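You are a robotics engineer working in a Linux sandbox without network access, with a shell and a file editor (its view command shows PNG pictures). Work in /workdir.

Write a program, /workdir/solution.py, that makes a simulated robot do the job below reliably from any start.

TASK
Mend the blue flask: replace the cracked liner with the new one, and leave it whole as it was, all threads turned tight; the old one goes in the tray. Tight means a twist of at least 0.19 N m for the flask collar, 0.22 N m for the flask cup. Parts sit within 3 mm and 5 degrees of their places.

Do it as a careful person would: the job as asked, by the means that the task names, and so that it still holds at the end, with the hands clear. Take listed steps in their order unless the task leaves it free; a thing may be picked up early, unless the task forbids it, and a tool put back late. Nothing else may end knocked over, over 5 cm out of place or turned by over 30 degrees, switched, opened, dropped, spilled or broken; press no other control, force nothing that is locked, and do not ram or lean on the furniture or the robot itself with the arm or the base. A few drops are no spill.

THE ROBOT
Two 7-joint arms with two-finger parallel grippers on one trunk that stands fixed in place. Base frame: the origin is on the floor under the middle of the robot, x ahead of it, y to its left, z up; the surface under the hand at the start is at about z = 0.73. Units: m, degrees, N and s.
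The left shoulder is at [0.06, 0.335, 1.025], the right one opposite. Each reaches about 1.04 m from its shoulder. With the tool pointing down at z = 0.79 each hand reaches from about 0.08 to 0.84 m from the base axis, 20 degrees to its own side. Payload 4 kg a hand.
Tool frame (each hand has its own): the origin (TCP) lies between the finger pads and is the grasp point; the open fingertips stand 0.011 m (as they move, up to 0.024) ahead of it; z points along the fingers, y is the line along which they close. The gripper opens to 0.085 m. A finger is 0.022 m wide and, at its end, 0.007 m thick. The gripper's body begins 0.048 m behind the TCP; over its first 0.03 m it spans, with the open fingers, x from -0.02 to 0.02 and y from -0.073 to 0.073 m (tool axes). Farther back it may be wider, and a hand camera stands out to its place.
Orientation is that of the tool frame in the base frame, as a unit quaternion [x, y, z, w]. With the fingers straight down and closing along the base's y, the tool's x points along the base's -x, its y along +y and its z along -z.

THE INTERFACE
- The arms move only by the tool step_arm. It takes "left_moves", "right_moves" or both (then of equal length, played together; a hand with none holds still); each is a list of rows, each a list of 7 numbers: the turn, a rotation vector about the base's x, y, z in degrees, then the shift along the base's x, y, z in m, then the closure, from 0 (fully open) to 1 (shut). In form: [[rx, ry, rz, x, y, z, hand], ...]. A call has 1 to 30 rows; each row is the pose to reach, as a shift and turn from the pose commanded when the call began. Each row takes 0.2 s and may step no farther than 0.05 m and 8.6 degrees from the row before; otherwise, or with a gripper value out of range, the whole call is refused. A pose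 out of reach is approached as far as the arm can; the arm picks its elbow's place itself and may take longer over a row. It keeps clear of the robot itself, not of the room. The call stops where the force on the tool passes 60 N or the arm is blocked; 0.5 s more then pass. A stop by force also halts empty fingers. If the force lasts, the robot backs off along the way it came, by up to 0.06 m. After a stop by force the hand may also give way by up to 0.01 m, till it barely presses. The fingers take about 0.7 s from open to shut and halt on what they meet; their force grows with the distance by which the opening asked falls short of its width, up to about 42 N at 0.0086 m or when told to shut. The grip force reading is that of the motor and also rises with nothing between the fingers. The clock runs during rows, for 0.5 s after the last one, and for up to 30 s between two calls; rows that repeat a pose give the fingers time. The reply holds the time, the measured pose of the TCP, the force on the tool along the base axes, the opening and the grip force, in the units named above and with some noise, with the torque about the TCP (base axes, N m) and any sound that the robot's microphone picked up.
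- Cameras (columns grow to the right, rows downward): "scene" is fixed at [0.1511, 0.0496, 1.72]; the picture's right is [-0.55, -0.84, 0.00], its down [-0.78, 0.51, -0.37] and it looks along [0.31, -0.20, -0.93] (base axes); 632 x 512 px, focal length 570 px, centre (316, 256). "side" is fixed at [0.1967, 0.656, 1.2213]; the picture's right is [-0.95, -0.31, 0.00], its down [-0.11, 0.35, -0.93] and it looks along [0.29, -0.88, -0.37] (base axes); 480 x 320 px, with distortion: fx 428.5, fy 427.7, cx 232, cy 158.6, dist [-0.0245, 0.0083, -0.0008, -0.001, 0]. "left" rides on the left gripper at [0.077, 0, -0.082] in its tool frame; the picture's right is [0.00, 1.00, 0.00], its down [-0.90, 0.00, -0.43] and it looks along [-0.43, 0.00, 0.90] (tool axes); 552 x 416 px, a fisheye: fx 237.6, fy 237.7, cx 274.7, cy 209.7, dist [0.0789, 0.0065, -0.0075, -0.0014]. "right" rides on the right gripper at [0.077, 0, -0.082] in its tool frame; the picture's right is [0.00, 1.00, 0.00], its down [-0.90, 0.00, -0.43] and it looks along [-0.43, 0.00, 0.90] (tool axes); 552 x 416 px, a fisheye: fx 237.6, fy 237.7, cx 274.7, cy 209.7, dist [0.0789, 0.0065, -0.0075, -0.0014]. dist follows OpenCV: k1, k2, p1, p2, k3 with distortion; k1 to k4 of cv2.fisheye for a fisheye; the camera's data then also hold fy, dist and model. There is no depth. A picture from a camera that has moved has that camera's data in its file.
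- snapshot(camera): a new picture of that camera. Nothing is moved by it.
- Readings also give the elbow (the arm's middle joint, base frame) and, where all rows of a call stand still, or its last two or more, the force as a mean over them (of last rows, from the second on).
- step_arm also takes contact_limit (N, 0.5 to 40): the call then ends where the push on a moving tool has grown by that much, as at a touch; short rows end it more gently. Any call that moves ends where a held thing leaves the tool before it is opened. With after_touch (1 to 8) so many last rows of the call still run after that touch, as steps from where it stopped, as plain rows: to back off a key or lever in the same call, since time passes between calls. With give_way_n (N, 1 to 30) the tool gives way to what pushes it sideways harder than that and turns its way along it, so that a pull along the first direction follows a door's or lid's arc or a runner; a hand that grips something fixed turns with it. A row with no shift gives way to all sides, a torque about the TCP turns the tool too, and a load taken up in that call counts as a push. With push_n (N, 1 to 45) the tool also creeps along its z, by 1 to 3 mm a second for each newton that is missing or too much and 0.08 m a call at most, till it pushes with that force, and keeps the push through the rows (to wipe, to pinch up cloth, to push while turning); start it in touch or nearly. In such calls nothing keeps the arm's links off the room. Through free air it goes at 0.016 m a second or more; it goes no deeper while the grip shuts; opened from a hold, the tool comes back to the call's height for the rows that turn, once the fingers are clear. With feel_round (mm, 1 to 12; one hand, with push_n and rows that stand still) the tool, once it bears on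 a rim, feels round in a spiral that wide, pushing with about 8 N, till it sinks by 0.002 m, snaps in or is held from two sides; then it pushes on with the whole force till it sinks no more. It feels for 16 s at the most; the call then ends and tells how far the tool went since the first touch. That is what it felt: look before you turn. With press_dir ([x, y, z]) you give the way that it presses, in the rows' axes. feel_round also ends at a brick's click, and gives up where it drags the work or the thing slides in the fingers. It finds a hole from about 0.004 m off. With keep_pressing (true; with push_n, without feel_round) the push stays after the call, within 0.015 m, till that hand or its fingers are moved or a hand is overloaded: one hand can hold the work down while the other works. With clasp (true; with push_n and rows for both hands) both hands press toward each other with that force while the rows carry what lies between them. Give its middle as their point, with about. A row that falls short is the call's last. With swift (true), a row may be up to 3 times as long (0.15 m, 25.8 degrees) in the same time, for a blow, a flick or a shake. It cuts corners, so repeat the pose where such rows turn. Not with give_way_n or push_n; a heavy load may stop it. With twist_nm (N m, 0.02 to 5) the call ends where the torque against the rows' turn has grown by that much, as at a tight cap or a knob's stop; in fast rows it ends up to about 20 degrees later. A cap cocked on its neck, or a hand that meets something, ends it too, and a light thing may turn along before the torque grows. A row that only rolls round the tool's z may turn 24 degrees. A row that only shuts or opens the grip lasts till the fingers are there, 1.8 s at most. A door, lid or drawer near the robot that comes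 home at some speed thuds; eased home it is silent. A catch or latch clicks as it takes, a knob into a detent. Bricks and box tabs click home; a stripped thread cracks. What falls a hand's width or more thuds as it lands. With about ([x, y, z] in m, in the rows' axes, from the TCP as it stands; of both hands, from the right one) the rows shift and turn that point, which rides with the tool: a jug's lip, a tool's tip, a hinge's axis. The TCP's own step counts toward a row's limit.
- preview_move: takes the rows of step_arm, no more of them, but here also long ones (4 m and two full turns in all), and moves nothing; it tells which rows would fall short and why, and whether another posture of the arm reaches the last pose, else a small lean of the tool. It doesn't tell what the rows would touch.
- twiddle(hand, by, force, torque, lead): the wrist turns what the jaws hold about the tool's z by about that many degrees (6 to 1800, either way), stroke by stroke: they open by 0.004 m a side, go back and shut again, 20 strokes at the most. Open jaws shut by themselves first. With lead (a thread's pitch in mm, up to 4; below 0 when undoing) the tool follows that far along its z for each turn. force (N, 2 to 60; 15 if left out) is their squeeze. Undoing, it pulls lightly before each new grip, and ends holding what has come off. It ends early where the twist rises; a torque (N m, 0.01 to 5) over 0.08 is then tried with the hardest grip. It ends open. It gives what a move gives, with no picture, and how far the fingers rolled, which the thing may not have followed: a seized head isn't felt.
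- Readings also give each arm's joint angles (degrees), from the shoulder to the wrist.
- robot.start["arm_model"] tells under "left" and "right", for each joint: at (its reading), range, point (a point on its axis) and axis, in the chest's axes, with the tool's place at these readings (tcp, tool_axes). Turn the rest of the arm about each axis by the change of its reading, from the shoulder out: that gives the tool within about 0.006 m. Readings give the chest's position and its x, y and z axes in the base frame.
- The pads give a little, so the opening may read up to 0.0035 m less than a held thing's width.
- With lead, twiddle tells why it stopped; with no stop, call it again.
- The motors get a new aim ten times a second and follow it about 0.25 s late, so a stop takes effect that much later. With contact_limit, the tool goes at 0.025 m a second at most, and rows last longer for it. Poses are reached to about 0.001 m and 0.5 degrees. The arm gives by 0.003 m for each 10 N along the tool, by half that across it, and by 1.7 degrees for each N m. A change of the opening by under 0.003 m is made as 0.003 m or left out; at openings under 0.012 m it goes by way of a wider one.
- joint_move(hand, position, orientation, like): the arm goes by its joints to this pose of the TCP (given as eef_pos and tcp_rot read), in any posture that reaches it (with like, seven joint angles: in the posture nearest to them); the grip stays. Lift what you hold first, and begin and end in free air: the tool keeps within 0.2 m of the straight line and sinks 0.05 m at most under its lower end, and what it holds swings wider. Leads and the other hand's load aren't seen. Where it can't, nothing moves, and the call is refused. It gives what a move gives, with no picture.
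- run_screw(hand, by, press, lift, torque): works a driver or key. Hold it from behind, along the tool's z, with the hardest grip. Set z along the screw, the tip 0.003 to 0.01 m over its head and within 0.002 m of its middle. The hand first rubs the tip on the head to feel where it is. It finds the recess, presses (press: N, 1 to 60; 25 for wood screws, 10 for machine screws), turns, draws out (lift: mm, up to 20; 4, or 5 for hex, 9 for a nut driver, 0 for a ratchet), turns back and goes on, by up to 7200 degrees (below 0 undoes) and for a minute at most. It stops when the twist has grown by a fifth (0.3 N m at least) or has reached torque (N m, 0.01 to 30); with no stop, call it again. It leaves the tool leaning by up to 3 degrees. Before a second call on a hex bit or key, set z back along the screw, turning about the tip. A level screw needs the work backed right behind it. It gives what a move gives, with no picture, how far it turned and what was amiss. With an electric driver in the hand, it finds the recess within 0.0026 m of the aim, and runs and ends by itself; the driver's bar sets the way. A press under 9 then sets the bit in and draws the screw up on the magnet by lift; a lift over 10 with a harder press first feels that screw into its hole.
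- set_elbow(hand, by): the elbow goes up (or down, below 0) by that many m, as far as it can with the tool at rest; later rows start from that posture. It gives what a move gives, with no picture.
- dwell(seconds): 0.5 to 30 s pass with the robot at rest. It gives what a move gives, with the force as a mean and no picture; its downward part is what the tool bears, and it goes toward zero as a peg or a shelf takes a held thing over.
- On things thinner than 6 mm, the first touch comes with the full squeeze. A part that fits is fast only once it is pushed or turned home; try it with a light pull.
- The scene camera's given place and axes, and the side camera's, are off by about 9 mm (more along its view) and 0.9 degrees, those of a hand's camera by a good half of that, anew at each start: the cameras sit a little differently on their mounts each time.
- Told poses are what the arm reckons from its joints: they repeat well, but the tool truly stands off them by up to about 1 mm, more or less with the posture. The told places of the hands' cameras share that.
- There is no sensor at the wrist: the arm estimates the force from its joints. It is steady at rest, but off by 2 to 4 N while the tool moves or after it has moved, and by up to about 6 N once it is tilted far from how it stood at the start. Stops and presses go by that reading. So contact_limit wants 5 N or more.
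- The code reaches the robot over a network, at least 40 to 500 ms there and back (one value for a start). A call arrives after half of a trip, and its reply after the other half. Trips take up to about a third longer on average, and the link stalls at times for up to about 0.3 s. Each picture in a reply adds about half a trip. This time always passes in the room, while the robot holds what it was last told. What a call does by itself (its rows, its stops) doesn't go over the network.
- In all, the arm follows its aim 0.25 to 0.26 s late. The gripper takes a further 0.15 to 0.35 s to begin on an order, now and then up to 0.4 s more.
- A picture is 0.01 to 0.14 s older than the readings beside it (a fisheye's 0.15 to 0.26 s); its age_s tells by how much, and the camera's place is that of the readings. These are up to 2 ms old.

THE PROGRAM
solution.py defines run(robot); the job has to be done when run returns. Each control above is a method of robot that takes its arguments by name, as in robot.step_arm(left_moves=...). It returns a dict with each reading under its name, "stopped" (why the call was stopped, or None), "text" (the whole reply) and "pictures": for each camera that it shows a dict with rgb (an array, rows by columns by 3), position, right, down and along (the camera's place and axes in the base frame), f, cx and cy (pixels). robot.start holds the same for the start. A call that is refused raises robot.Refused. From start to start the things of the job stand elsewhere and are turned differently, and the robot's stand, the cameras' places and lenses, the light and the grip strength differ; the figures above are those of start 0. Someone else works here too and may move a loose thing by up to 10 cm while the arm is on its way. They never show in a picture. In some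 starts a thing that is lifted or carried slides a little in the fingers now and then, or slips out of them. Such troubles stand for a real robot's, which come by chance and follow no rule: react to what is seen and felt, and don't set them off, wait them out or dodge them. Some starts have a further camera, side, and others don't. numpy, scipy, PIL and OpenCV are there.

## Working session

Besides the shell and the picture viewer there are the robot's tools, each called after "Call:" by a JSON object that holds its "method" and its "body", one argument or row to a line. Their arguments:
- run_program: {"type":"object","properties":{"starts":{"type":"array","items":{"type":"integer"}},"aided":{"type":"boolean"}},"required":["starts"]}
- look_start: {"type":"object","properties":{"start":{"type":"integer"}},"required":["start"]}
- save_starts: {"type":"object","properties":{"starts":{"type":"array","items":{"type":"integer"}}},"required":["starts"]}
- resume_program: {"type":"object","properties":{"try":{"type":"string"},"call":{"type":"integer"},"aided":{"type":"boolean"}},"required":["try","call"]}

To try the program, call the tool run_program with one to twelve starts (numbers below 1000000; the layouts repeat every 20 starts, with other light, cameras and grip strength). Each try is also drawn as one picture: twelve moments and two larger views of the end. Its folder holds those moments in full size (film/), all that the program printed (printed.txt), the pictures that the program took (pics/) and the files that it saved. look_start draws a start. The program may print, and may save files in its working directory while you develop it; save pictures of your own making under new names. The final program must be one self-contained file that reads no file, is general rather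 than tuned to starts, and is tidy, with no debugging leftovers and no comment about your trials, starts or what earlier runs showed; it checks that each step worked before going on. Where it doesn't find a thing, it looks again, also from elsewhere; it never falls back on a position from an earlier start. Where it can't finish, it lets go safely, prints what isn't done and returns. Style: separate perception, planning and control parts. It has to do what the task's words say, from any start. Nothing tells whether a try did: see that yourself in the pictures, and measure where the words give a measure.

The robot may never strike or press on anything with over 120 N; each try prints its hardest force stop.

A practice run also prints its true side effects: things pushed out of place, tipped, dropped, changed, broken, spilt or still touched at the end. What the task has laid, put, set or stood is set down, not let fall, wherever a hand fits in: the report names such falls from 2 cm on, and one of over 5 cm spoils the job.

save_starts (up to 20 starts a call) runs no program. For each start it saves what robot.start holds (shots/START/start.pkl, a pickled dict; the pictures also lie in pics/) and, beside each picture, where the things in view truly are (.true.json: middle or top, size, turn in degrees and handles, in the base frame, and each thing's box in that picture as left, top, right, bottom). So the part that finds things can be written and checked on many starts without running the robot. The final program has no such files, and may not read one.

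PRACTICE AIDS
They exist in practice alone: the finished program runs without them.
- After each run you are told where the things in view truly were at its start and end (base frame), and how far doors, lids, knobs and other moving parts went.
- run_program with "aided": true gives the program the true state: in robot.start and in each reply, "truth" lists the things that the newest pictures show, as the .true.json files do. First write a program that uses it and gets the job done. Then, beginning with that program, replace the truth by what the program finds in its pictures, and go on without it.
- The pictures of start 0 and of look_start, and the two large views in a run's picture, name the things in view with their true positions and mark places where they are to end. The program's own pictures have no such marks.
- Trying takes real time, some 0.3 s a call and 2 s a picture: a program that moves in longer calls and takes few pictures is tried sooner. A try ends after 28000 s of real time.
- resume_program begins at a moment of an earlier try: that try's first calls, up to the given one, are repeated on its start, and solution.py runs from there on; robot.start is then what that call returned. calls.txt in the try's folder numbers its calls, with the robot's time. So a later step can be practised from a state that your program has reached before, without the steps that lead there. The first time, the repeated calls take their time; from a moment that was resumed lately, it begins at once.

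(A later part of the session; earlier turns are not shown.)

View /workdir/tmp/a.png

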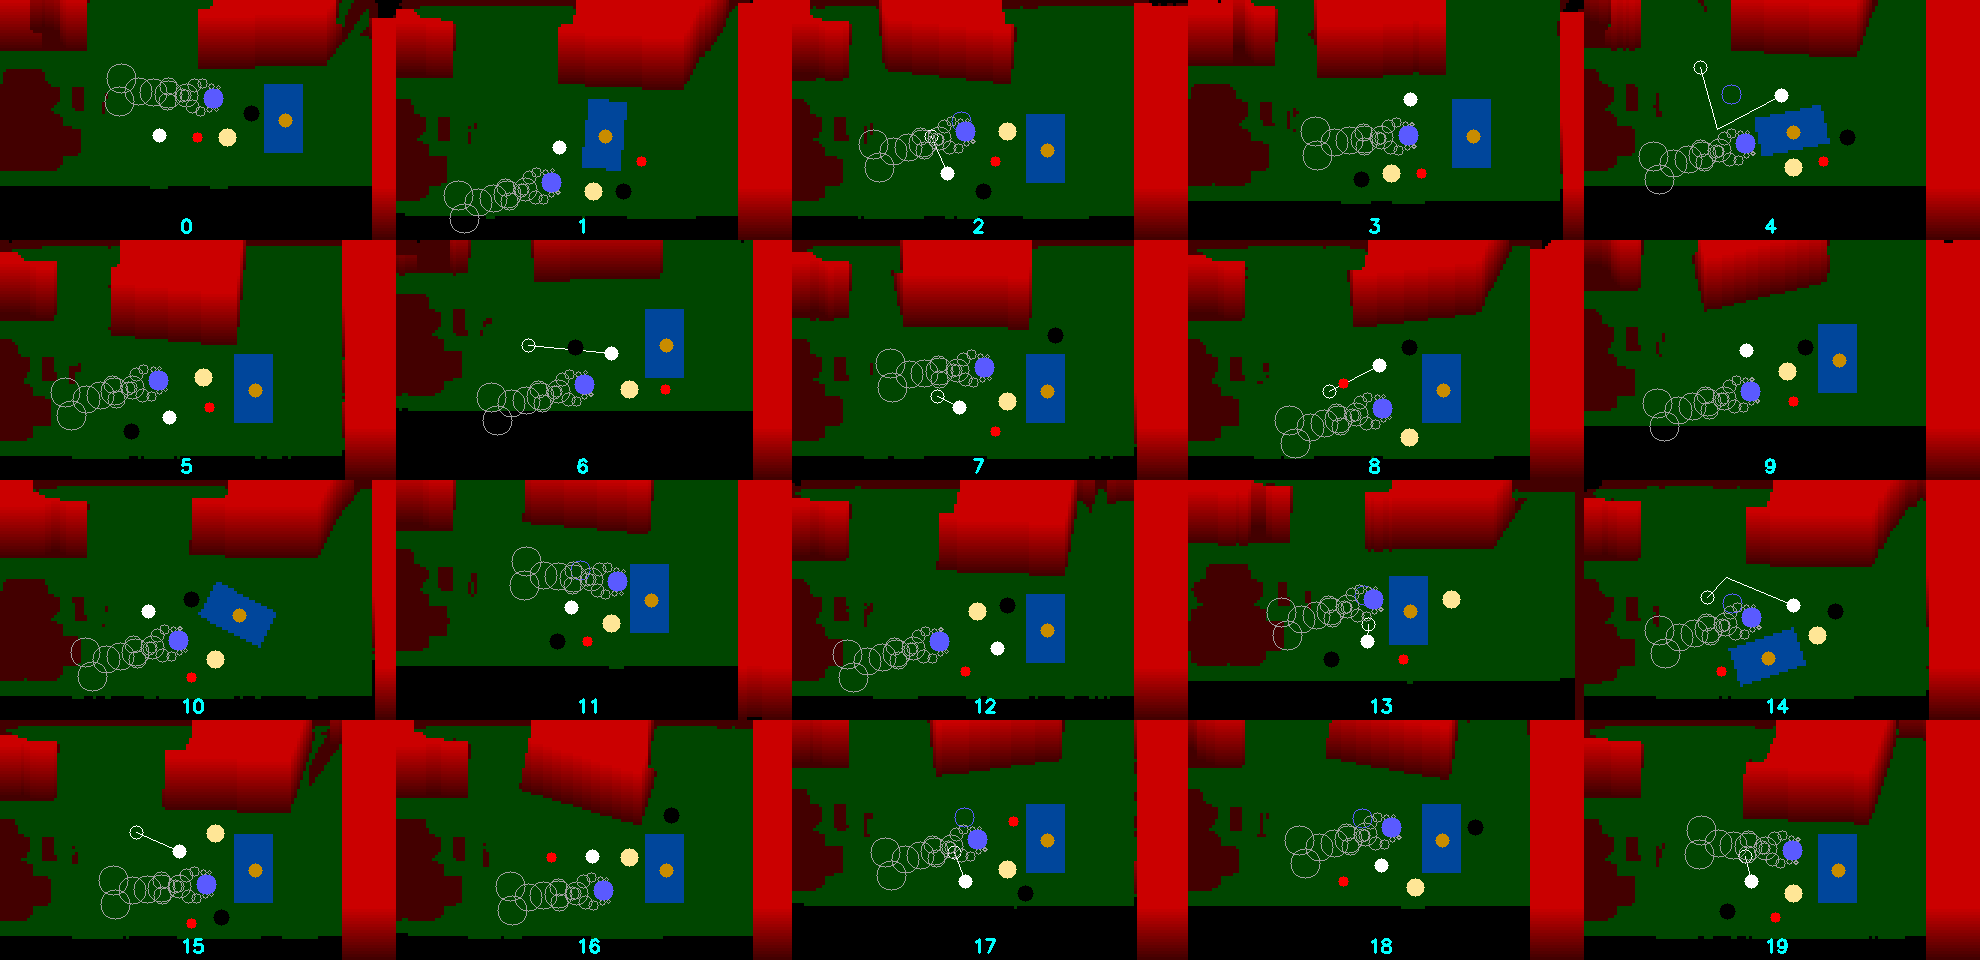

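```bash
cd /workdir; ls; ls src dev runs; wc -l src/*; cat dev/mk.sh; cat src/a_head.py
```

```text
dev
pics
runs
shots
solution.py
src
start0
tmp
dev:
col.py
e1.py
e10.py
e2.py
e3.py
e4.py
e5.py
e6.py
e7.py
e8.py
e9.py
geo.py
hook.py
lay.py
lib.py
log.txt
mk.sh
mont.py
rec.py
s1.py
s2.py
t1.py
t2.py
t3.py
t4.py
t5.py
t6.py
xlib.py

runs:
002_start9
003_start9
004_start9
005_start9
006_start9
007_start9
008_start9
009_start19
010_start21
010_start22
010_start25
010_start27
010_start28
010_start30
010_start32
010_start36
011_start9
012_start100
012_start101
012_start102
012_start103
012_start104
012_start105
012_start106
012_start107
012_start108
012_start109
013_start110
013_start111
013_start112
013_start113
013_start114
013_start115
013_start116
013_start117
013_start118
013_start119
013_start9

src:
a_head.py
b_view.py
c_find.py
d_plan.py
e_control.py
  123 src/a_head.py
  219 src/b_view.py
  229 src/c_find.py
  324 src/d_plan.py
   85 src/e_control.py
  980 total
#!/bin/bash
# mk.sh [experiment]: development build with the logging hook
cd /workdir; cat src/*.py "$@" dev/hook.py > solution.py; python -c "import solution"
"""Mend the blue flask: swap its cracked liner for the new one and screw it together again.

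The left hand holds the casing from the side while the right hand works from above.
The file has five parts: known shapes, perception, planning, control and the job itself.
Lengths are in metres and angles in degrees, in the robot's base frame.
"""
from dataclasses import dataclass, replace
from functools import cached_property
from itertools import combinations, islice

import cv2
import numpy as np
from scipy import ndimage, sparse
from scipy.optimize import least_squares, minimize
from scipy.spatial.transform import Rotation


def say(*a):
    pass


# ======================================================================================
# Known shapes
# ======================================================================================

TABLE_GUESS = 0.73
UP = np.array([0.0, 0.0, 1.0])
FULL_GAP = 0.085
CAMERA_IN_TOOL = np.array([0.077, 0.0, -0.082])
CAMERA_AXES_IN_TOOL = np.array([[0.0, 1.0, 0.0], [-0.902, 0.0, -0.432], [-0.432, 0.0, 0.902]])


def wrap(angle):
    return (angle + 180.0) % 360.0 - 180.0


def heading(angle):
    return np.array([np.cos(np.radians(angle)), np.sin(np.radians(angle))])


def rotation(vector):
    return Rotation.from_rotvec(vector, degrees=True).as_matrix()


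def at(xy, z):
    return np.array([xy[0], xy[1], z], float)


@dataclass(frozen=True)
class Shape:
    """A round part. Its outline and its circular edges (the top one first) are (radius, height over its foot)."""
    name: str
    outline: tuple
    rings: tuple
    colour: str
    grip_height: float = 0.0    # of the tool's centre over the foot
    width: float = 0.0          # where it is gripped
    seat: float = 0.0           # of its foot over the casing's foot, when it is in place
    pitch: float = 0.0          # of its thread

    @property
    def height(self):
        return self.outline[-1][1]

    @property
    def radius(self):
        return max(radius for radius, _ in self.outline)

    def radius_at(self, height):
        radii, heights = np.transpose(self.outline)
        return np.interp(height, heights, radii, left=0.0, right=0.0)


def in_millimetres(*pairs):
    return tuple((a / 1000, b / 1000) for a, b in pairs)


CASING = Shape("casing", in_millimetres((32.5, 0), (32.5, 126), (29.5, 126.1), (29.5, 138), (26.3, 138.1), (26.3, 150)),
               in_millimetres((24, 150), (26.3, 150), (32.5, 126), (32.5, 0)), "blue", 0.085, 0.065)
NEW_LINER = Shape("new liner",
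                  in_millimetres((21, 0), (23, 4), (23, 140), (22, 146), (19.5, 151.5), (16.5, 155), (16.5, 174)),
                  in_millimetres((13.3, 174), (16.5, 174), (16.5, 155)), "dark", 0.180, 0.033, 0.008)
OLD_LINER = replace(NEW_LINER, name="cracked liner")
COLLAR = Shape("collar", in_millimetres((29, 0), (29, 22), (20.3, 31), (20.3, 37.5)),
               in_millimetres((20.3, 37.5), (17.3, 37.5), (29, 22), (29, 0)), "black", 0.026, 0.058, 0.138, 0.003)
STOPPER = Shape("stopper", in_millimetres((12.5, 0), (13, 14.9), (19, 15), (19, 29), (17, 31)),
                in_millimetres((18.3, 30.3), (19, 15)), "red", 0.0345, 0.038, 0.167)
CUP = Shape("cup", in_millimetres((32.5, 0), (32.5, 38), (28.2, 76.5), (27, 79), (25, 80)),
            in_millimetres((27, 79), (32.5, 0)), "cream", 0.044, 0.065, 0.126, 0.004)
TRAY_SIZE = np.array([0.23, 0.13, 0.03])
TRAY_FLOOR = 0.004


def flask_shape(parts):
    """The casing with these parts in place, as one shape."""
    parts = [CASING, *parts]
    corners = sorted({round(part.seat + height, 5) for part in parts for _, height in part.outline})
    heights = [corners[0]] + [h + d for h in corners[1:-1] for d in (-1e-6, 1e-6)] + [corners[-1] - 1e-6]
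    outline = tuple((max(float(part.radius_at(h - part.seat)) for part in parts), h) for h in heights)
    parts.sort(key=lambda part: -part.seat - part.height)
    rings = tuple((radius, part.seat + height) for part in parts for radius, height in part.rings)
    return Shape("flask", outline, rings, parts[0].colour)


def hand_boxes(gap):
    """The fingers and the palm as boxes (low corner, high corner) in the tool frame, at a finger gap."""
    tip = 0.0245 - 0.0135 * (gap / FULL_GAP) ** 3
    half = gap / 2
    boxes = [((-0.030, -0.040, -0.090), (0.030, 0.040, -0.064))]
    for side in (-1, 1):
        for inner, outer, back, front, width in ((half, half + 0.010, tip - 0.040, tip, 0.011),
                                                 (half + 0.004, half + 0.031, tip - 0.062, tip - 0.040, 0.016),
                                                 (half / 2 + 0.008, half + 0.031, -0.085, tip - 0.055, 0.020)):
            low, high = sorted((side * inner, side * outer))
            boxes.append(((-width, low, back), (width, high, front)))
    return np.array(boxes)


def box_points(box, step):
    """Points on the faces of a box."""
    axes = [np.linspace(low, high, int(np.ceil((high - low) / step)) + 1) for low, high in zip(*box)]
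    points = np.stack(np.meshgrid(*axes, indexing="ij"), -1).reshape(-1, 3)
    return points[(np.isclose(points, box[0]) | np.isclose(points, box[1])).any(1)]
```

```bash
cd /workdir; cat src/b_view.py src/c_find.py
```

```text
# ======================================================================================
# Perception: pictures and the calibration of the hand cameras
# ======================================================================================

def ramp(value, low, high):
    """0 at low and beyond, 1 at high and beyond."""
    return np.clip((value - low) / (high - low), 0.0, 1.0)


class Camera:
    """What is learnt about a hand camera: how it sits on its mount and how it sees wood."""

    def __init__(self):
        self.mount = np.zeros(6)
        self.wood = np.zeros(2)


class View:
    """One picture of a hand camera, placed in the base frame."""

    def __init__(self, picture, camera, gap):
        self.picture, self.camera, self.gap = picture, camera, gap
        self.told_origin = np.array(picture["position"], float)
        self.told_axes = Rotation.from_matrix([picture[k] for k in ("right", "down", "along")]).as_matrix()
        self.focal = np.array([picture["f"], picture["fy"]])
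        self.centre = np.array([picture["cx"], picture["cy"]])
        self.log = cv2.GaussianBlur(np.log(picture["rgb"].astype(np.float32) + 8), (0, 0), 0.7)
        self.place(camera.mount)

    def place(self, mount):
        self.origin = self.told_origin + mount[3:] @ self.told_axes
        self.axes = rotation(mount[:3]).T @ self.told_axes
        self.clear = self.unhidden()

    def distort(self, angle):
        return angle * np.polyval([*self.picture["dist"][::-1], 1.0], angle * angle)

    def project(self, points):
        local = (points - self.origin) @ self.axes.T
        spread = np.hypot(local[..., 0], local[..., 1]) + 1e-9
        angle = np.minimum(np.arctan2(spread, local[..., 2]), 1.45)
        return self.centre + self.focal * local[..., :2] * (self.distort(angle) / spread)[..., None]

    def bearings(self, pixels):
        """Unit rays through pixels, in the camera's own axes."""
        flat = (pixels - self.centre) / self.focal
        spread = np.linalg.norm(flat, axis=-1) + 1e-9
        angles = np.linspace(0, 1.4, 600)
        angle = np.interp(spread, self.distort(angles), angles)
        return np.concatenate([flat * (np.sin(angle) / spread)[..., None], np.cos(angle)[..., None]], -1)

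    def read(self, image, pixels):
        """Values of an image at pixels of any shape; zero outside it."""
        flat = pixels.reshape(-1, 2).astype(np.float32)
        padded = np.resize(flat, (-(-len(flat) // 1024), 1024, 2))
        values = cv2.remap(image, padded, None, cv2.INTER_LINEAR)
        return values.reshape(-1, *image.shape[2:])[:len(flat)].reshape(*pixels.shape[:-1], *image.shape[2:])

    def unhidden(self):
        """1 where the picture shows the room, 0 on the hand's own fingers and outside the lens."""
        mask = np.zeros(self.log.shape[:2], np.uint8)
        cv2.circle(mask, tuple(self.centre.round().astype(int)), 268, 1, -1)
        for box in hand_boxes(self.gap):
            points = (box_points(box, 0.01) - CAMERA_IN_TOOL) @ CAMERA_AXES_IN_TOOL.T
            pixels = self.project(self.told_origin + points @ self.told_axes)
            cv2.fillConvexPoly(mask, cv2.convexHull(pixels.round().astype(np.int32)), 0)
        return cv2.erode(mask, np.ones((5, 5)), borderValue=0).astype(np.float32)

    @cached_property
    def chroma(self):
        """Red against green and green against blue."""
        return -np.diff(cv2.GaussianBlur(self.log, (0, 0), 0.8), axis=2)

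    @cached_property
    def tones(self):
        """Brightness and two colour differences, for finding edges."""
        mix = np.array([[0.33, 0.34, 0.33], [1.0, -1.0, 0.0], [0.0, 1.0, -1.0]], np.float32)
        tones = cv2.GaussianBlur(self.picture["rgb"].astype(np.float32) @ mix.T, (0, 0), 0.8)
        return tones * (130 / max(np.percentile(tones[..., 0][self.clear > 0], 80), 30)).astype(np.float32)

    @cached_property
    def colours(self):
        """How much each pixel looks like each material, from 0 to 1."""
        red, yellow = np.moveaxis(self.chroma - self.camera.wood.astype(np.float32), 2, 0)
        wood = ramp(yellow, -0.28, -0.16) * ramp(yellow, 0.30, 0.20) * ramp(abs(red), 0.17, 0.10)
        light = self.log[..., 1]
        shade = light - np.percentile(light[self.clear > 0], 80)
        pale = ramp(yellow, -0.14, -0.24) * ramp(yellow, -0.85, -0.75) * ramp(abs(red + 0.12), 0.26, 0.18)
        return {"wood": wood,
                "blue": ramp(yellow, -0.62, -0.78) * ramp(red, -0.18, -0.30),
                "red": ramp(red, 0.25, 0.45),
                "cream": pale * ramp(yellow + red, -0.72, -0.58) * ramp(shade, -0.9, -0.5),
                "pale": pale,
                "dull": pale * ramp(shade, 0.25, -0.1),
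                "black": ramp(yellow, -0.15, -0.3) * ramp(shade, -0.4, -0.8),
                "dark": ramp(yellow, -0.1, -0.25) * (0.4 + 0.6 * ramp(shade, -0.4, -1.2))}


class Grid:
    """Square cells over the part of the table that the hands can work on."""

    def __init__(self, step, low=(0.12, -0.66), high=(0.92, 0.66)):
        self.step, self.low = step, np.array(low)
        self.xy = np.stack(np.meshgrid(*[np.arange(a, b, step) for a, b in zip(low, high)], indexing="ij"), -1)

    def points(self, z):
        return np.dstack([self.xy, np.full(self.xy.shape[:2], z)])

    def read(self, image, xy):
        cells = np.moveaxis((np.asarray(xy) - self.low) / self.step, -1, 0)
        values = ndimage.map_coordinates(image, cells.reshape(2, -1), order=1, mode="nearest")
        return values.reshape(cells.shape[1:])


def learn_wood(views):
    """The commonest colour of the table top in the pictures of one camera."""
    points = Grid(0.01, (0.36, -0.3), (0.56, 0.3)).points(TABLE_GUESS)
    samples = []
    for view in views:
        pixels = view.project(points)
        samples.append(view.read(view.chroma, pixels)[view.read(view.clear, pixels) > 0.99])
    samples = np.concatenate(samples)
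    return np.median(samples[samples[:, 1] > np.percentile(samples[:, 1], 45)], axis=0)


def grain_map(view, grid, table):
    """The wood grain as seen from straight above, and where it is seen well."""
    points = grid.points(table)
    pixels = view.project(points)
    light = view.read(view.log.mean(2), pixels)
    near = np.linalg.norm(points - view.origin, axis=2) < 1.55 * (view.origin[2] - table)
    good = ((view.read(view.colours["wood"] * view.clear, pixels) > 0.5) & near).astype(np.float32)
    good = cv2.erode(cv2.medianBlur(good, 5), np.ones((5, 5)))
    mean = cv2.GaussianBlur(light * good, (0, 0), 3.5) / (cv2.GaussianBlur(good, (0, 0), 3.5) + 1e-6)
    return cv2.GaussianBlur(np.clip(light - mean, -0.08, 0.08) * good, (0, 0), 0.7), good


def match_grain(first, second, reach, half=20):
    """Cells of the first grain map, where they lie in the second, and the 2x2 weight of each match."""
    (grain_a, good_a), (grain_b, good_b) = first, second
    shared = cv2.blur(good_a * good_b, (2 * half + 1,) * 2)
    edge, matches = half + reach, []
    for row in range(edge, shared.shape[0] - edge - 1, 3 * half // 2):
        for col in range(edge, shared.shape[1] - edge - 1, 3 * half // 2):
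            if shared[row, col] < 0.75:
                continue
            score = cv2.matchTemplate(grain_b[row - edge:row + edge + 1, col - edge:col + edge + 1],
                                      grain_a[row - half:row + half + 1, col - half:col + half + 1],
                                      cv2.TM_CCORR_NORMED)
            i, j = np.unravel_index(score.argmax(), score.shape)
            if score[i, j] < 0.45 or min(i, j) == 0 or max(i, j) == 2 * reach:
                continue
            s = score[i - 1:i + 2, j - 1:j + 2].astype(float)
            cross = (s[0, 2] + s[2, 0] - s[0, 0] - s[2, 2]) / 4
            curve = np.array([[2 * s[1, 1] - s[0, 1] - s[2, 1], cross], [cross, 2 * s[1, 1] - s[1, 0] - s[1, 2]]])
            if np.linalg.eigvalsh(curve)[0] < 0.01:
                continue
            peak = np.linalg.solve(curve, [(s[2, 1] - s[0, 1]) / 2, (s[1, 2] - s[1, 0]) / 2])
            if abs(peak).max() < 1.5:
                cell = np.array([row, col])
                matches.append((cell, cell + peak + (i - reach, j - reach),
                                np.linalg.cholesky(curve / np.trace(curve) * 2).T))
    return matches


def calibrate(views):
    """Fits the cameras' mounts and the table's height so that the grain agrees between the views.

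    Returns the table's height and the number of grain patches that agree within a millimetre.
    """
    cameras = list({id(view.camera): view.camera for view in views}.values())
    owner = np.array([cameras.index(view.camera) for view in views])
    told_origin = np.array([view.told_origin for view in views])
    told_axes = np.array([view.told_axes for view in views])
    mount_spread = np.array([0.6, 0.6, 0.6, 0.004, 0.004, 0.004])
    pose_spread = np.array([0.04, 0.04, 0.04, 0.0003, 0.0003, 0.0003])
    grid, unknowns = Grid(0.0016), np.zeros(1 + 6 * len(cameras) + 6 * len(views))

    def unpack(x):
        mounts = x[1:1 + 6 * len(cameras)].reshape(-1, 6) * mount_spread
        return TABLE_GUESS + 0.001 * x[0], mounts, mounts[owner] + x[-6 * len(views):].reshape(-1, 6) * pose_spread

    def misfit(x):
        table, _, poses = unpack(x)
        origins = told_origin + np.einsum("ni,nij->nj", poses[:, 3:], told_axes)
        axes = np.einsum("nji,njk->nik", rotation(poses[:, :3]), told_axes)
        rays = np.einsum("mpi,mpij->mpj", bearings, axes[pairs])
        hits = origins[pairs] + rays * ((table - origins[pairs][..., 2]) / rays[..., 2])[..., None]
        return np.einsum("mij,mj->mi", weights, hits[:, 0, :2] - hits[:, 1, :2])

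    for reach in (14, 4):
        table = unpack(unknowns)[0]
        maps = [grain_map(view, grid, table) for view in views]
        pairs, bearings, weights = [], [], []
        for pair in combinations(range(len(views)), 2):
            for *cells, weight in match_grain(maps[pair[0]], maps[pair[1]], reach):
                pairs.append(pair)
                weights.append(weight)
                bearings.append([views[k].bearings(views[k].project(at(grid.low + grid.step * cell, table)))
                                 for k, cell in zip(pair, cells)])
        if len(pairs) < 30:
            return table, 0
        pairs, bearings, weights = np.array(pairs), np.array(bearings), np.array(weights)
        for tolerance in (0.006, 0.002, 0.0008, 0.0005):
            errors = misfit(unknowns)
            trust = 1 / np.sqrt(1 + (errors ** 2).sum(1, keepdims=True) / tolerance ** 2) / (1.5 * tolerance)
            slopes = np.array([((misfit(unknowns + 1e-3 * step) - errors) * trust).ravel() / 1e-3
                               for step in np.eye(len(unknowns))])
            unknowns = unknowns - np.linalg.solve(slopes @ slopes.T + np.eye(len(unknowns)),
                                                  slopes @ (errors * trust).ravel() + unknowns)
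        table, mounts, _ = unpack(unknowns)
        for camera, mount in zip(cameras, mounts):
            camera.mount = mount
        for view in views:
            view.place(view.camera.mount)
    say('calib', len(pairs), np.median(np.linalg.norm(misfit(unknowns), axis=1)) * 1000, unknowns[-6 * len(views):].reshape(-1, 6).std(0))
    return table, int((np.linalg.norm(misfit(unknowns), axis=1) < 0.001).sum())


# ======================================================================================
# Perception: finding and measuring the round parts
# ======================================================================================

@dataclass
class Pose:
    """Where a round part is: the middle of its foot and the direction of its axis."""
    foot: np.ndarray
    axis: np.ndarray
    quality: float = 0.0

    @property
    def xy(self):
        return self.foot[:2]

    def moved(self, shift, turn, pivot):
        matrix = rotation(turn)
        return Pose(pivot + matrix @ (self.foot - pivot) + shift, matrix @ self.axis)


def contour(shape, pose, eye):
    """The points of a part's silhouette and circular edges that can be seen from eye, with their tangents."""
    toward = eye - pose.foot
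    eye_height = toward @ pose.axis
    front = toward - eye_height * pose.axis + 1e-9 * np.cross(pose.axis, (0.6, 0.8, 0.1))
    distance = np.linalg.norm(front)
    frame = np.array([front / distance, np.cross(pose.axis, front / distance), pose.axis])
    points, tangents = [], []
    for radius, height in shape.rings:
        angle = np.linspace(0, 2 * np.pi, int(radius / 0.0003), endpoint=False)
        points.append(np.column_stack([radius * np.cos(angle), radius * np.sin(angle), 0 * angle + height]))
        tangents.append(np.column_stack([-np.sin(angle), np.cos(angle), 0 * angle]))
    for (r0, h0), (r1, h1) in zip(shape.outline, shape.outline[1:]):
        share = np.arange(0.0015, h1 - h0, 0.003) / (h1 - h0)
        radius, height, slope = r0 + share * (r1 - r0), h0 + share * (h1 - h0), (r1 - r0) / (h1 - h0)
        cos = (radius - slope * (height - eye_height)) / distance
        radius, height, cos = (v[abs(cos) < 0.98] for v in (radius, height, cos))
        for sin in (np.sqrt(1 - cos ** 2), -np.sqrt(1 - cos ** 2)):
            points.append(np.column_stack([radius * cos, radius * sin, height]))
            tangents.append(np.column_stack([slope * cos, slope * sin, 0 * cos + 1]))
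    points, tangents = np.concatenate(points), np.concatenate(tangents)
    sight = (distance, 0, eye_height) - points
    sight /= np.linalg.norm(sight, axis=1, keepdims=True)
    along = points[:, None] + sight[:, None] * np.geomspace(0.002, 0.2, 16)[:, None]
    hidden = (np.hypot(along[..., 0], along[..., 1]) < shape.radius_at(along[..., 2]) - 0.0005).any(1)
    return pose.foot + points[~hidden] @ frame, tangents[~hidden] @ frame


def edges_across(view, pixels, normals, reach):
    """How much like an edge the picture is at each half pixel along each normal, from 0 to 1."""
    steps = np.arange(-2 * reach, 2 * reach + 1) / 2
    line = pixels[:, None] + normals[:, None] * steps[:, None]
    aside = normals[:, None, ::-1] * (1, -1)
    tones = sum(view.read(view.tones, line + k * aside) for k in (-1.2, 0, 1.2)) / 3
    slope = np.linalg.norm(np.gradient(tones, 0.5, axis=1), axis=2)
    lengthwise = np.linalg.norm(view.read(view.tones, line + aside) - view.read(view.tones, line - aside), axis=2) / 2
    strength = slope / (ndimage.maximum_filter1d(slope, 9, axis=1) + lengthwise + 2.5)
    return strength ** 2 * view.read(view.clear, line)


def fit(shape, views, pose, freedoms, pivot=None):
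    """Moves a part's pose, within freedoms (rows of shift and turn), till its contour lies on edges in the views."""
    pivot = pose.foot if pivot is None else pivot
    freedoms = np.array(freedoms, float)
    for span, count in ((1.0, {2: 33, 3: 23}.get(len(freedoms), 11)), (0.3, 11), (0.12, 9)):
        trials = np.stack(np.meshgrid(*[np.linspace(-span, span, count)] * len(freedoms)), -1).reshape(-1, len(freedoms))
        scores, total = np.zeros(len(trials)), 1e-9
        for view in views:
            points, tangents = contour(shape, pose, view.origin)
            seen = view.read(view.clear, view.project(points)) > 0.5
            if seen.sum() < 20:
                continue
            points, pixels = points[seen], view.project(points[seen])
            course = view.project(points + 1e-4 * tangents[seen]) - pixels
            weight = np.minimum(np.linalg.norm(course, axis=1) / 0.05, 1.0)
            normals = course[:, ::-1] * (1, -1) / np.linalg.norm(course, axis=1, keepdims=True)
            rates = np.array([((view.project(points + 0.01 * (f[:3] + np.cross(np.radians(f[3:]), points - pivot)))
                                - pixels) * normals).sum(1) * 100 for f in freedoms])
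            reach = int(min(abs(rates).sum(0).max() * span, 80)) + 4
            blur = np.median(np.linalg.norm(rates, axis=0)) * span / (count - 1) * 2
            edges = ndimage.gaussian_filter1d(edges_across(view, pixels, normals, reach), max(blur, 0.3), axis=1)
            places = np.clip(2 * (trials @ rates + reach), 0, 4 * reach - 1e-3)
            index, rows = places.astype(int), np.arange(len(points))
            scores += (edges[rows, index] * (1 - places + index) + edges[rows, index + 1] * (places - index)) @ weight
            total += weight.sum()
        best = (scores / total - 0.02 * (trials ** 2).sum(1)).argmax()
        step = trials[best] @ freedoms
        pose, pivot = pose.moved(step[:3], step[3:], pivot), pivot + step[:3]
        pose.quality = scores[best] / total
    return pose


def colour_share(shape, views, pose):
    """How well the top of a part at this pose has the part's colour; -1 where it cannot be seen."""
    inner = shape is COLLAR
    radius, height = (0.0245, 0.0265) if inner else (0.7 * shape.rings[0][0], shape.height)
    across = np.linalg.svd(pose.axis[None])[2][1:]
    points = pose.foot + height * pose.axis + radius * heading(np.arange(0, 360, 15)).T @ across
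    votes = np.concatenate([view.read(view.colours[shape.colour], view.project(points))
                            [view.read(view.clear, view.project(points)) > 0.5] for view in views])
    return votes.mean() if len(votes) > 6 else -1.0


def top_likeness(shape, views, grid, foot_height):
    """For each cell, how much the views agree that the round top of an upright part lies over it."""
    radius, height = shape.rings[0]
    cells = np.arange(-int(0.04 / grid.step), int(0.04 / grid.step) + 1) * grid.step
    spread, angle = np.hypot(cells[:, None], cells), np.arctan2(cells, cells[:, None])
    ring = np.exp(-0.5 * ((spread - radius) / (0.6 * grid.step)) ** 2)
    disc = abs(spread - 0.022) < 0.004 if shape is COLLAR else spread < 0.85 * radius
    total, seen = 0.0, 0.0
    for view in views:
        pixels = view.project(grid.points(foot_height + height))
        clear = view.read(view.clear, pixels)
        down, across = np.gradient(view.read(view.tones, pixels), axis=(0, 1))
        scale = cv2.erode(clear, np.ones((3, 3))) / ((down ** 2 + across ** 2).sum(2) + 25)
        edge = (cv2.filter2D((down ** 2 - across ** 2).sum(2) * scale, -1, ring * np.cos(2 * angle) / ring.sum())
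                + cv2.filter2D(2 * (down * across).sum(2) * scale, -1, ring * np.sin(2 * angle) / ring.sum()))
        colour = cv2.filter2D(view.read(view.colours[shape.colour], pixels) * clear, -1, disc / disc.sum())
        total = total + np.maximum(edge, 0) * colour
        seen = seen + cv2.filter2D(clear, -1, disc / disc.sum())
    return total / (seen + 0.15 * len(views))


def sliding(reach, lift=0.0):
    """Freedoms of a part that stands upright."""
    return [(reach, 0, 0, 0, 0, 0), (0, reach, 0, 0, 0, 0)] + [(0, 0, lift, 0, 0, 0)] * (lift > 0)


def find(shape, views, foot_height, near=None, reach=0.13, allowed=None):
    """The likeliest pose of an upright part, anywhere on the table or near a point; None if it is not seen."""
    grid = Grid(0.002) if near is None else Grid(0.002, near[:2] - reach - 0.04, near[:2] + reach + 0.04)
    likeness = top_likeness(shape, views, grid, foot_height)
    if near is not None:
        likeness *= np.linalg.norm(grid.xy - near[:2], axis=2) < reach
    if allowed is not None:
        likeness *= allowed(grid.xy)
    peaks = (likeness == ndimage.maximum_filter(likeness, 11)) & (likeness > max(0.04, 0.4 * likeness.max()))
    found = []
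    for xy in grid.xy[peaks][np.argsort(-likeness[peaks])[:4]]:
        pose = fit(shape, views, Pose(at(xy, foot_height), UP), sliding(0.004))
        found.append((pose.quality * colour_share(shape, views, pose), pose))
    say('find', shape.name, np.sort(likeness[peaks])[::-1][:4], [(round(s, 2), round(p.quality, 2), p.xy.round(4).tolist()) for s, p in found])
    score, pose = max(found, key=lambda pair: pair[0], default=(0.0, None))
    return pose if score > 0.12 else None


# ======================================================================================
# Perception: the tray and the rest of the table
# ======================================================================================

@dataclass
class Tray:
    xy: np.ndarray
    yaw: float

    def outside(self, xy):
        """How far points lie outside the rim, seen from above; below zero inside."""
        offset = np.asarray(xy) - self.xy
        beyond = abs(np.stack([offset @ heading(self.yaw), offset @ heading(self.yaw + 90)], -1)) - TRAY_SIZE[:2] / 2
        return np.linalg.norm(np.maximum(beyond, 0), axis=-1) + np.minimum(beyond.max(-1), 0)


def tally(views, grid, height, colour):
    """Per cell at a height: the summed share of a colour over the views, and how many views see it."""
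    votes, seen = 0.0, 0.0
    for view in views:
        pixels = view.project(grid.points(height))
        clear = view.read(view.clear, pixels)
        votes, seen = votes + view.read(view.colours[colour], pixels) * clear, seen + clear
    return votes, seen


def find_tray(views, table, near=None):
    """The dull rectangle of the tray's size with wood round it; None if it is not seen."""
    grid = Grid(0.004) if near is None else Grid(0.004, near - 0.28, near + 0.28)
    wood, seen = tally(views, grid, table + 0.7 * TRAY_SIZE[2], "wood")
    dull = tally(views, grid, table + 0.7 * TRAY_SIZE[2], "dull")[0]
    patch = Grid(grid.step, (-0.16, -0.16), (0.161, 0.161)).xy
    best, tray = 0.0, None
    for yaw in np.arange(0, 180, 3):
        outside = Tray(np.zeros(2), yaw).outside(patch)
        score = 1.0
        for votes, zone in ((dull, outside < -0.004), (wood, abs(outside - 0.014) < 0.009)):
            kernel = (zone / zone.sum()).astype(np.float32)
            share, known = (cv2.filter2D(v, -1, kernel, borderType=cv2.BORDER_CONSTANT)
                            for v in (votes / (seen + 0.01), seen / (seen + 0.01)))
            score = score * share / np.maximum(known, 0.6)
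        if near is not None:
            score *= np.linalg.norm(grid.xy - near, axis=2) < 0.13
        if score.max() > best:
            best, tray = score.max(), Tray(grid.xy[score > 0.99 * score.max()].mean(0), yaw)
    say('tray', round(best, 2), tray)
    return tray if best > 0.35 else None


class Surroundings:
    """The bare table and whatever else stands on it, leaving out the things of the job."""

    def __init__(self, views, table, tray, spots):
        self.grid, self.table = Grid(0.01), table
        votes, seen = tally(views, self.grid, table, "wood")
        bare = votes > np.clip(0.3 * seen, 0.6, 1.8)
        on_table = np.maximum.accumulate(bare, axis=0)
        bare |= on_table & (tray.outside(self.grid.xy) < 0.025)
        for xy in spots:
            bare |= on_table & (np.linalg.norm(self.grid.xy - xy, axis=2) < 0.055)
        self.bare_reach = (ndimage.distance_transform_edt(np.pad(bare, 1))[1:-1, 1:-1] - 0.5) * self.grid.step

        clutter = ~bare & (seen > 0.5) & (on_table | ~bare.any(0))
        pale = ndimage.uniform_filter(tally(views, self.grid, table, "pale")[0] / (seen + 0.01), 9) > 0.3
        boards = ndimage.binary_opening(clutter & pale, np.ones((6, 6)))
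        heights = np.where(clutter, 0.015, -1.0)
        for row in range(1, len(heights)):
            heights[row] = np.where(boards[row], np.clip(heights[row - 1], 0, 0.27) + 0.016, heights[row])
        self.heights = heights
        free = np.arange(0, 0.45, self.grid.step) > heights[..., None]
        self.distances = (ndimage.distance_transform_edt(free) - 0.5) * self.grid.step

    def bare_radius(self, xy):
        """Radius of the bare wood round points."""
        return self.grid.read(self.bare_reach, xy)

    def distance(self, points):
        cells = (points - at(self.grid.low, self.table)) / self.grid.step
        values = ndimage.map_coordinates(self.distances, cells.reshape(-1, 3).T, order=1, mode="nearest")
        return values.reshape(points.shape[:-1])
```

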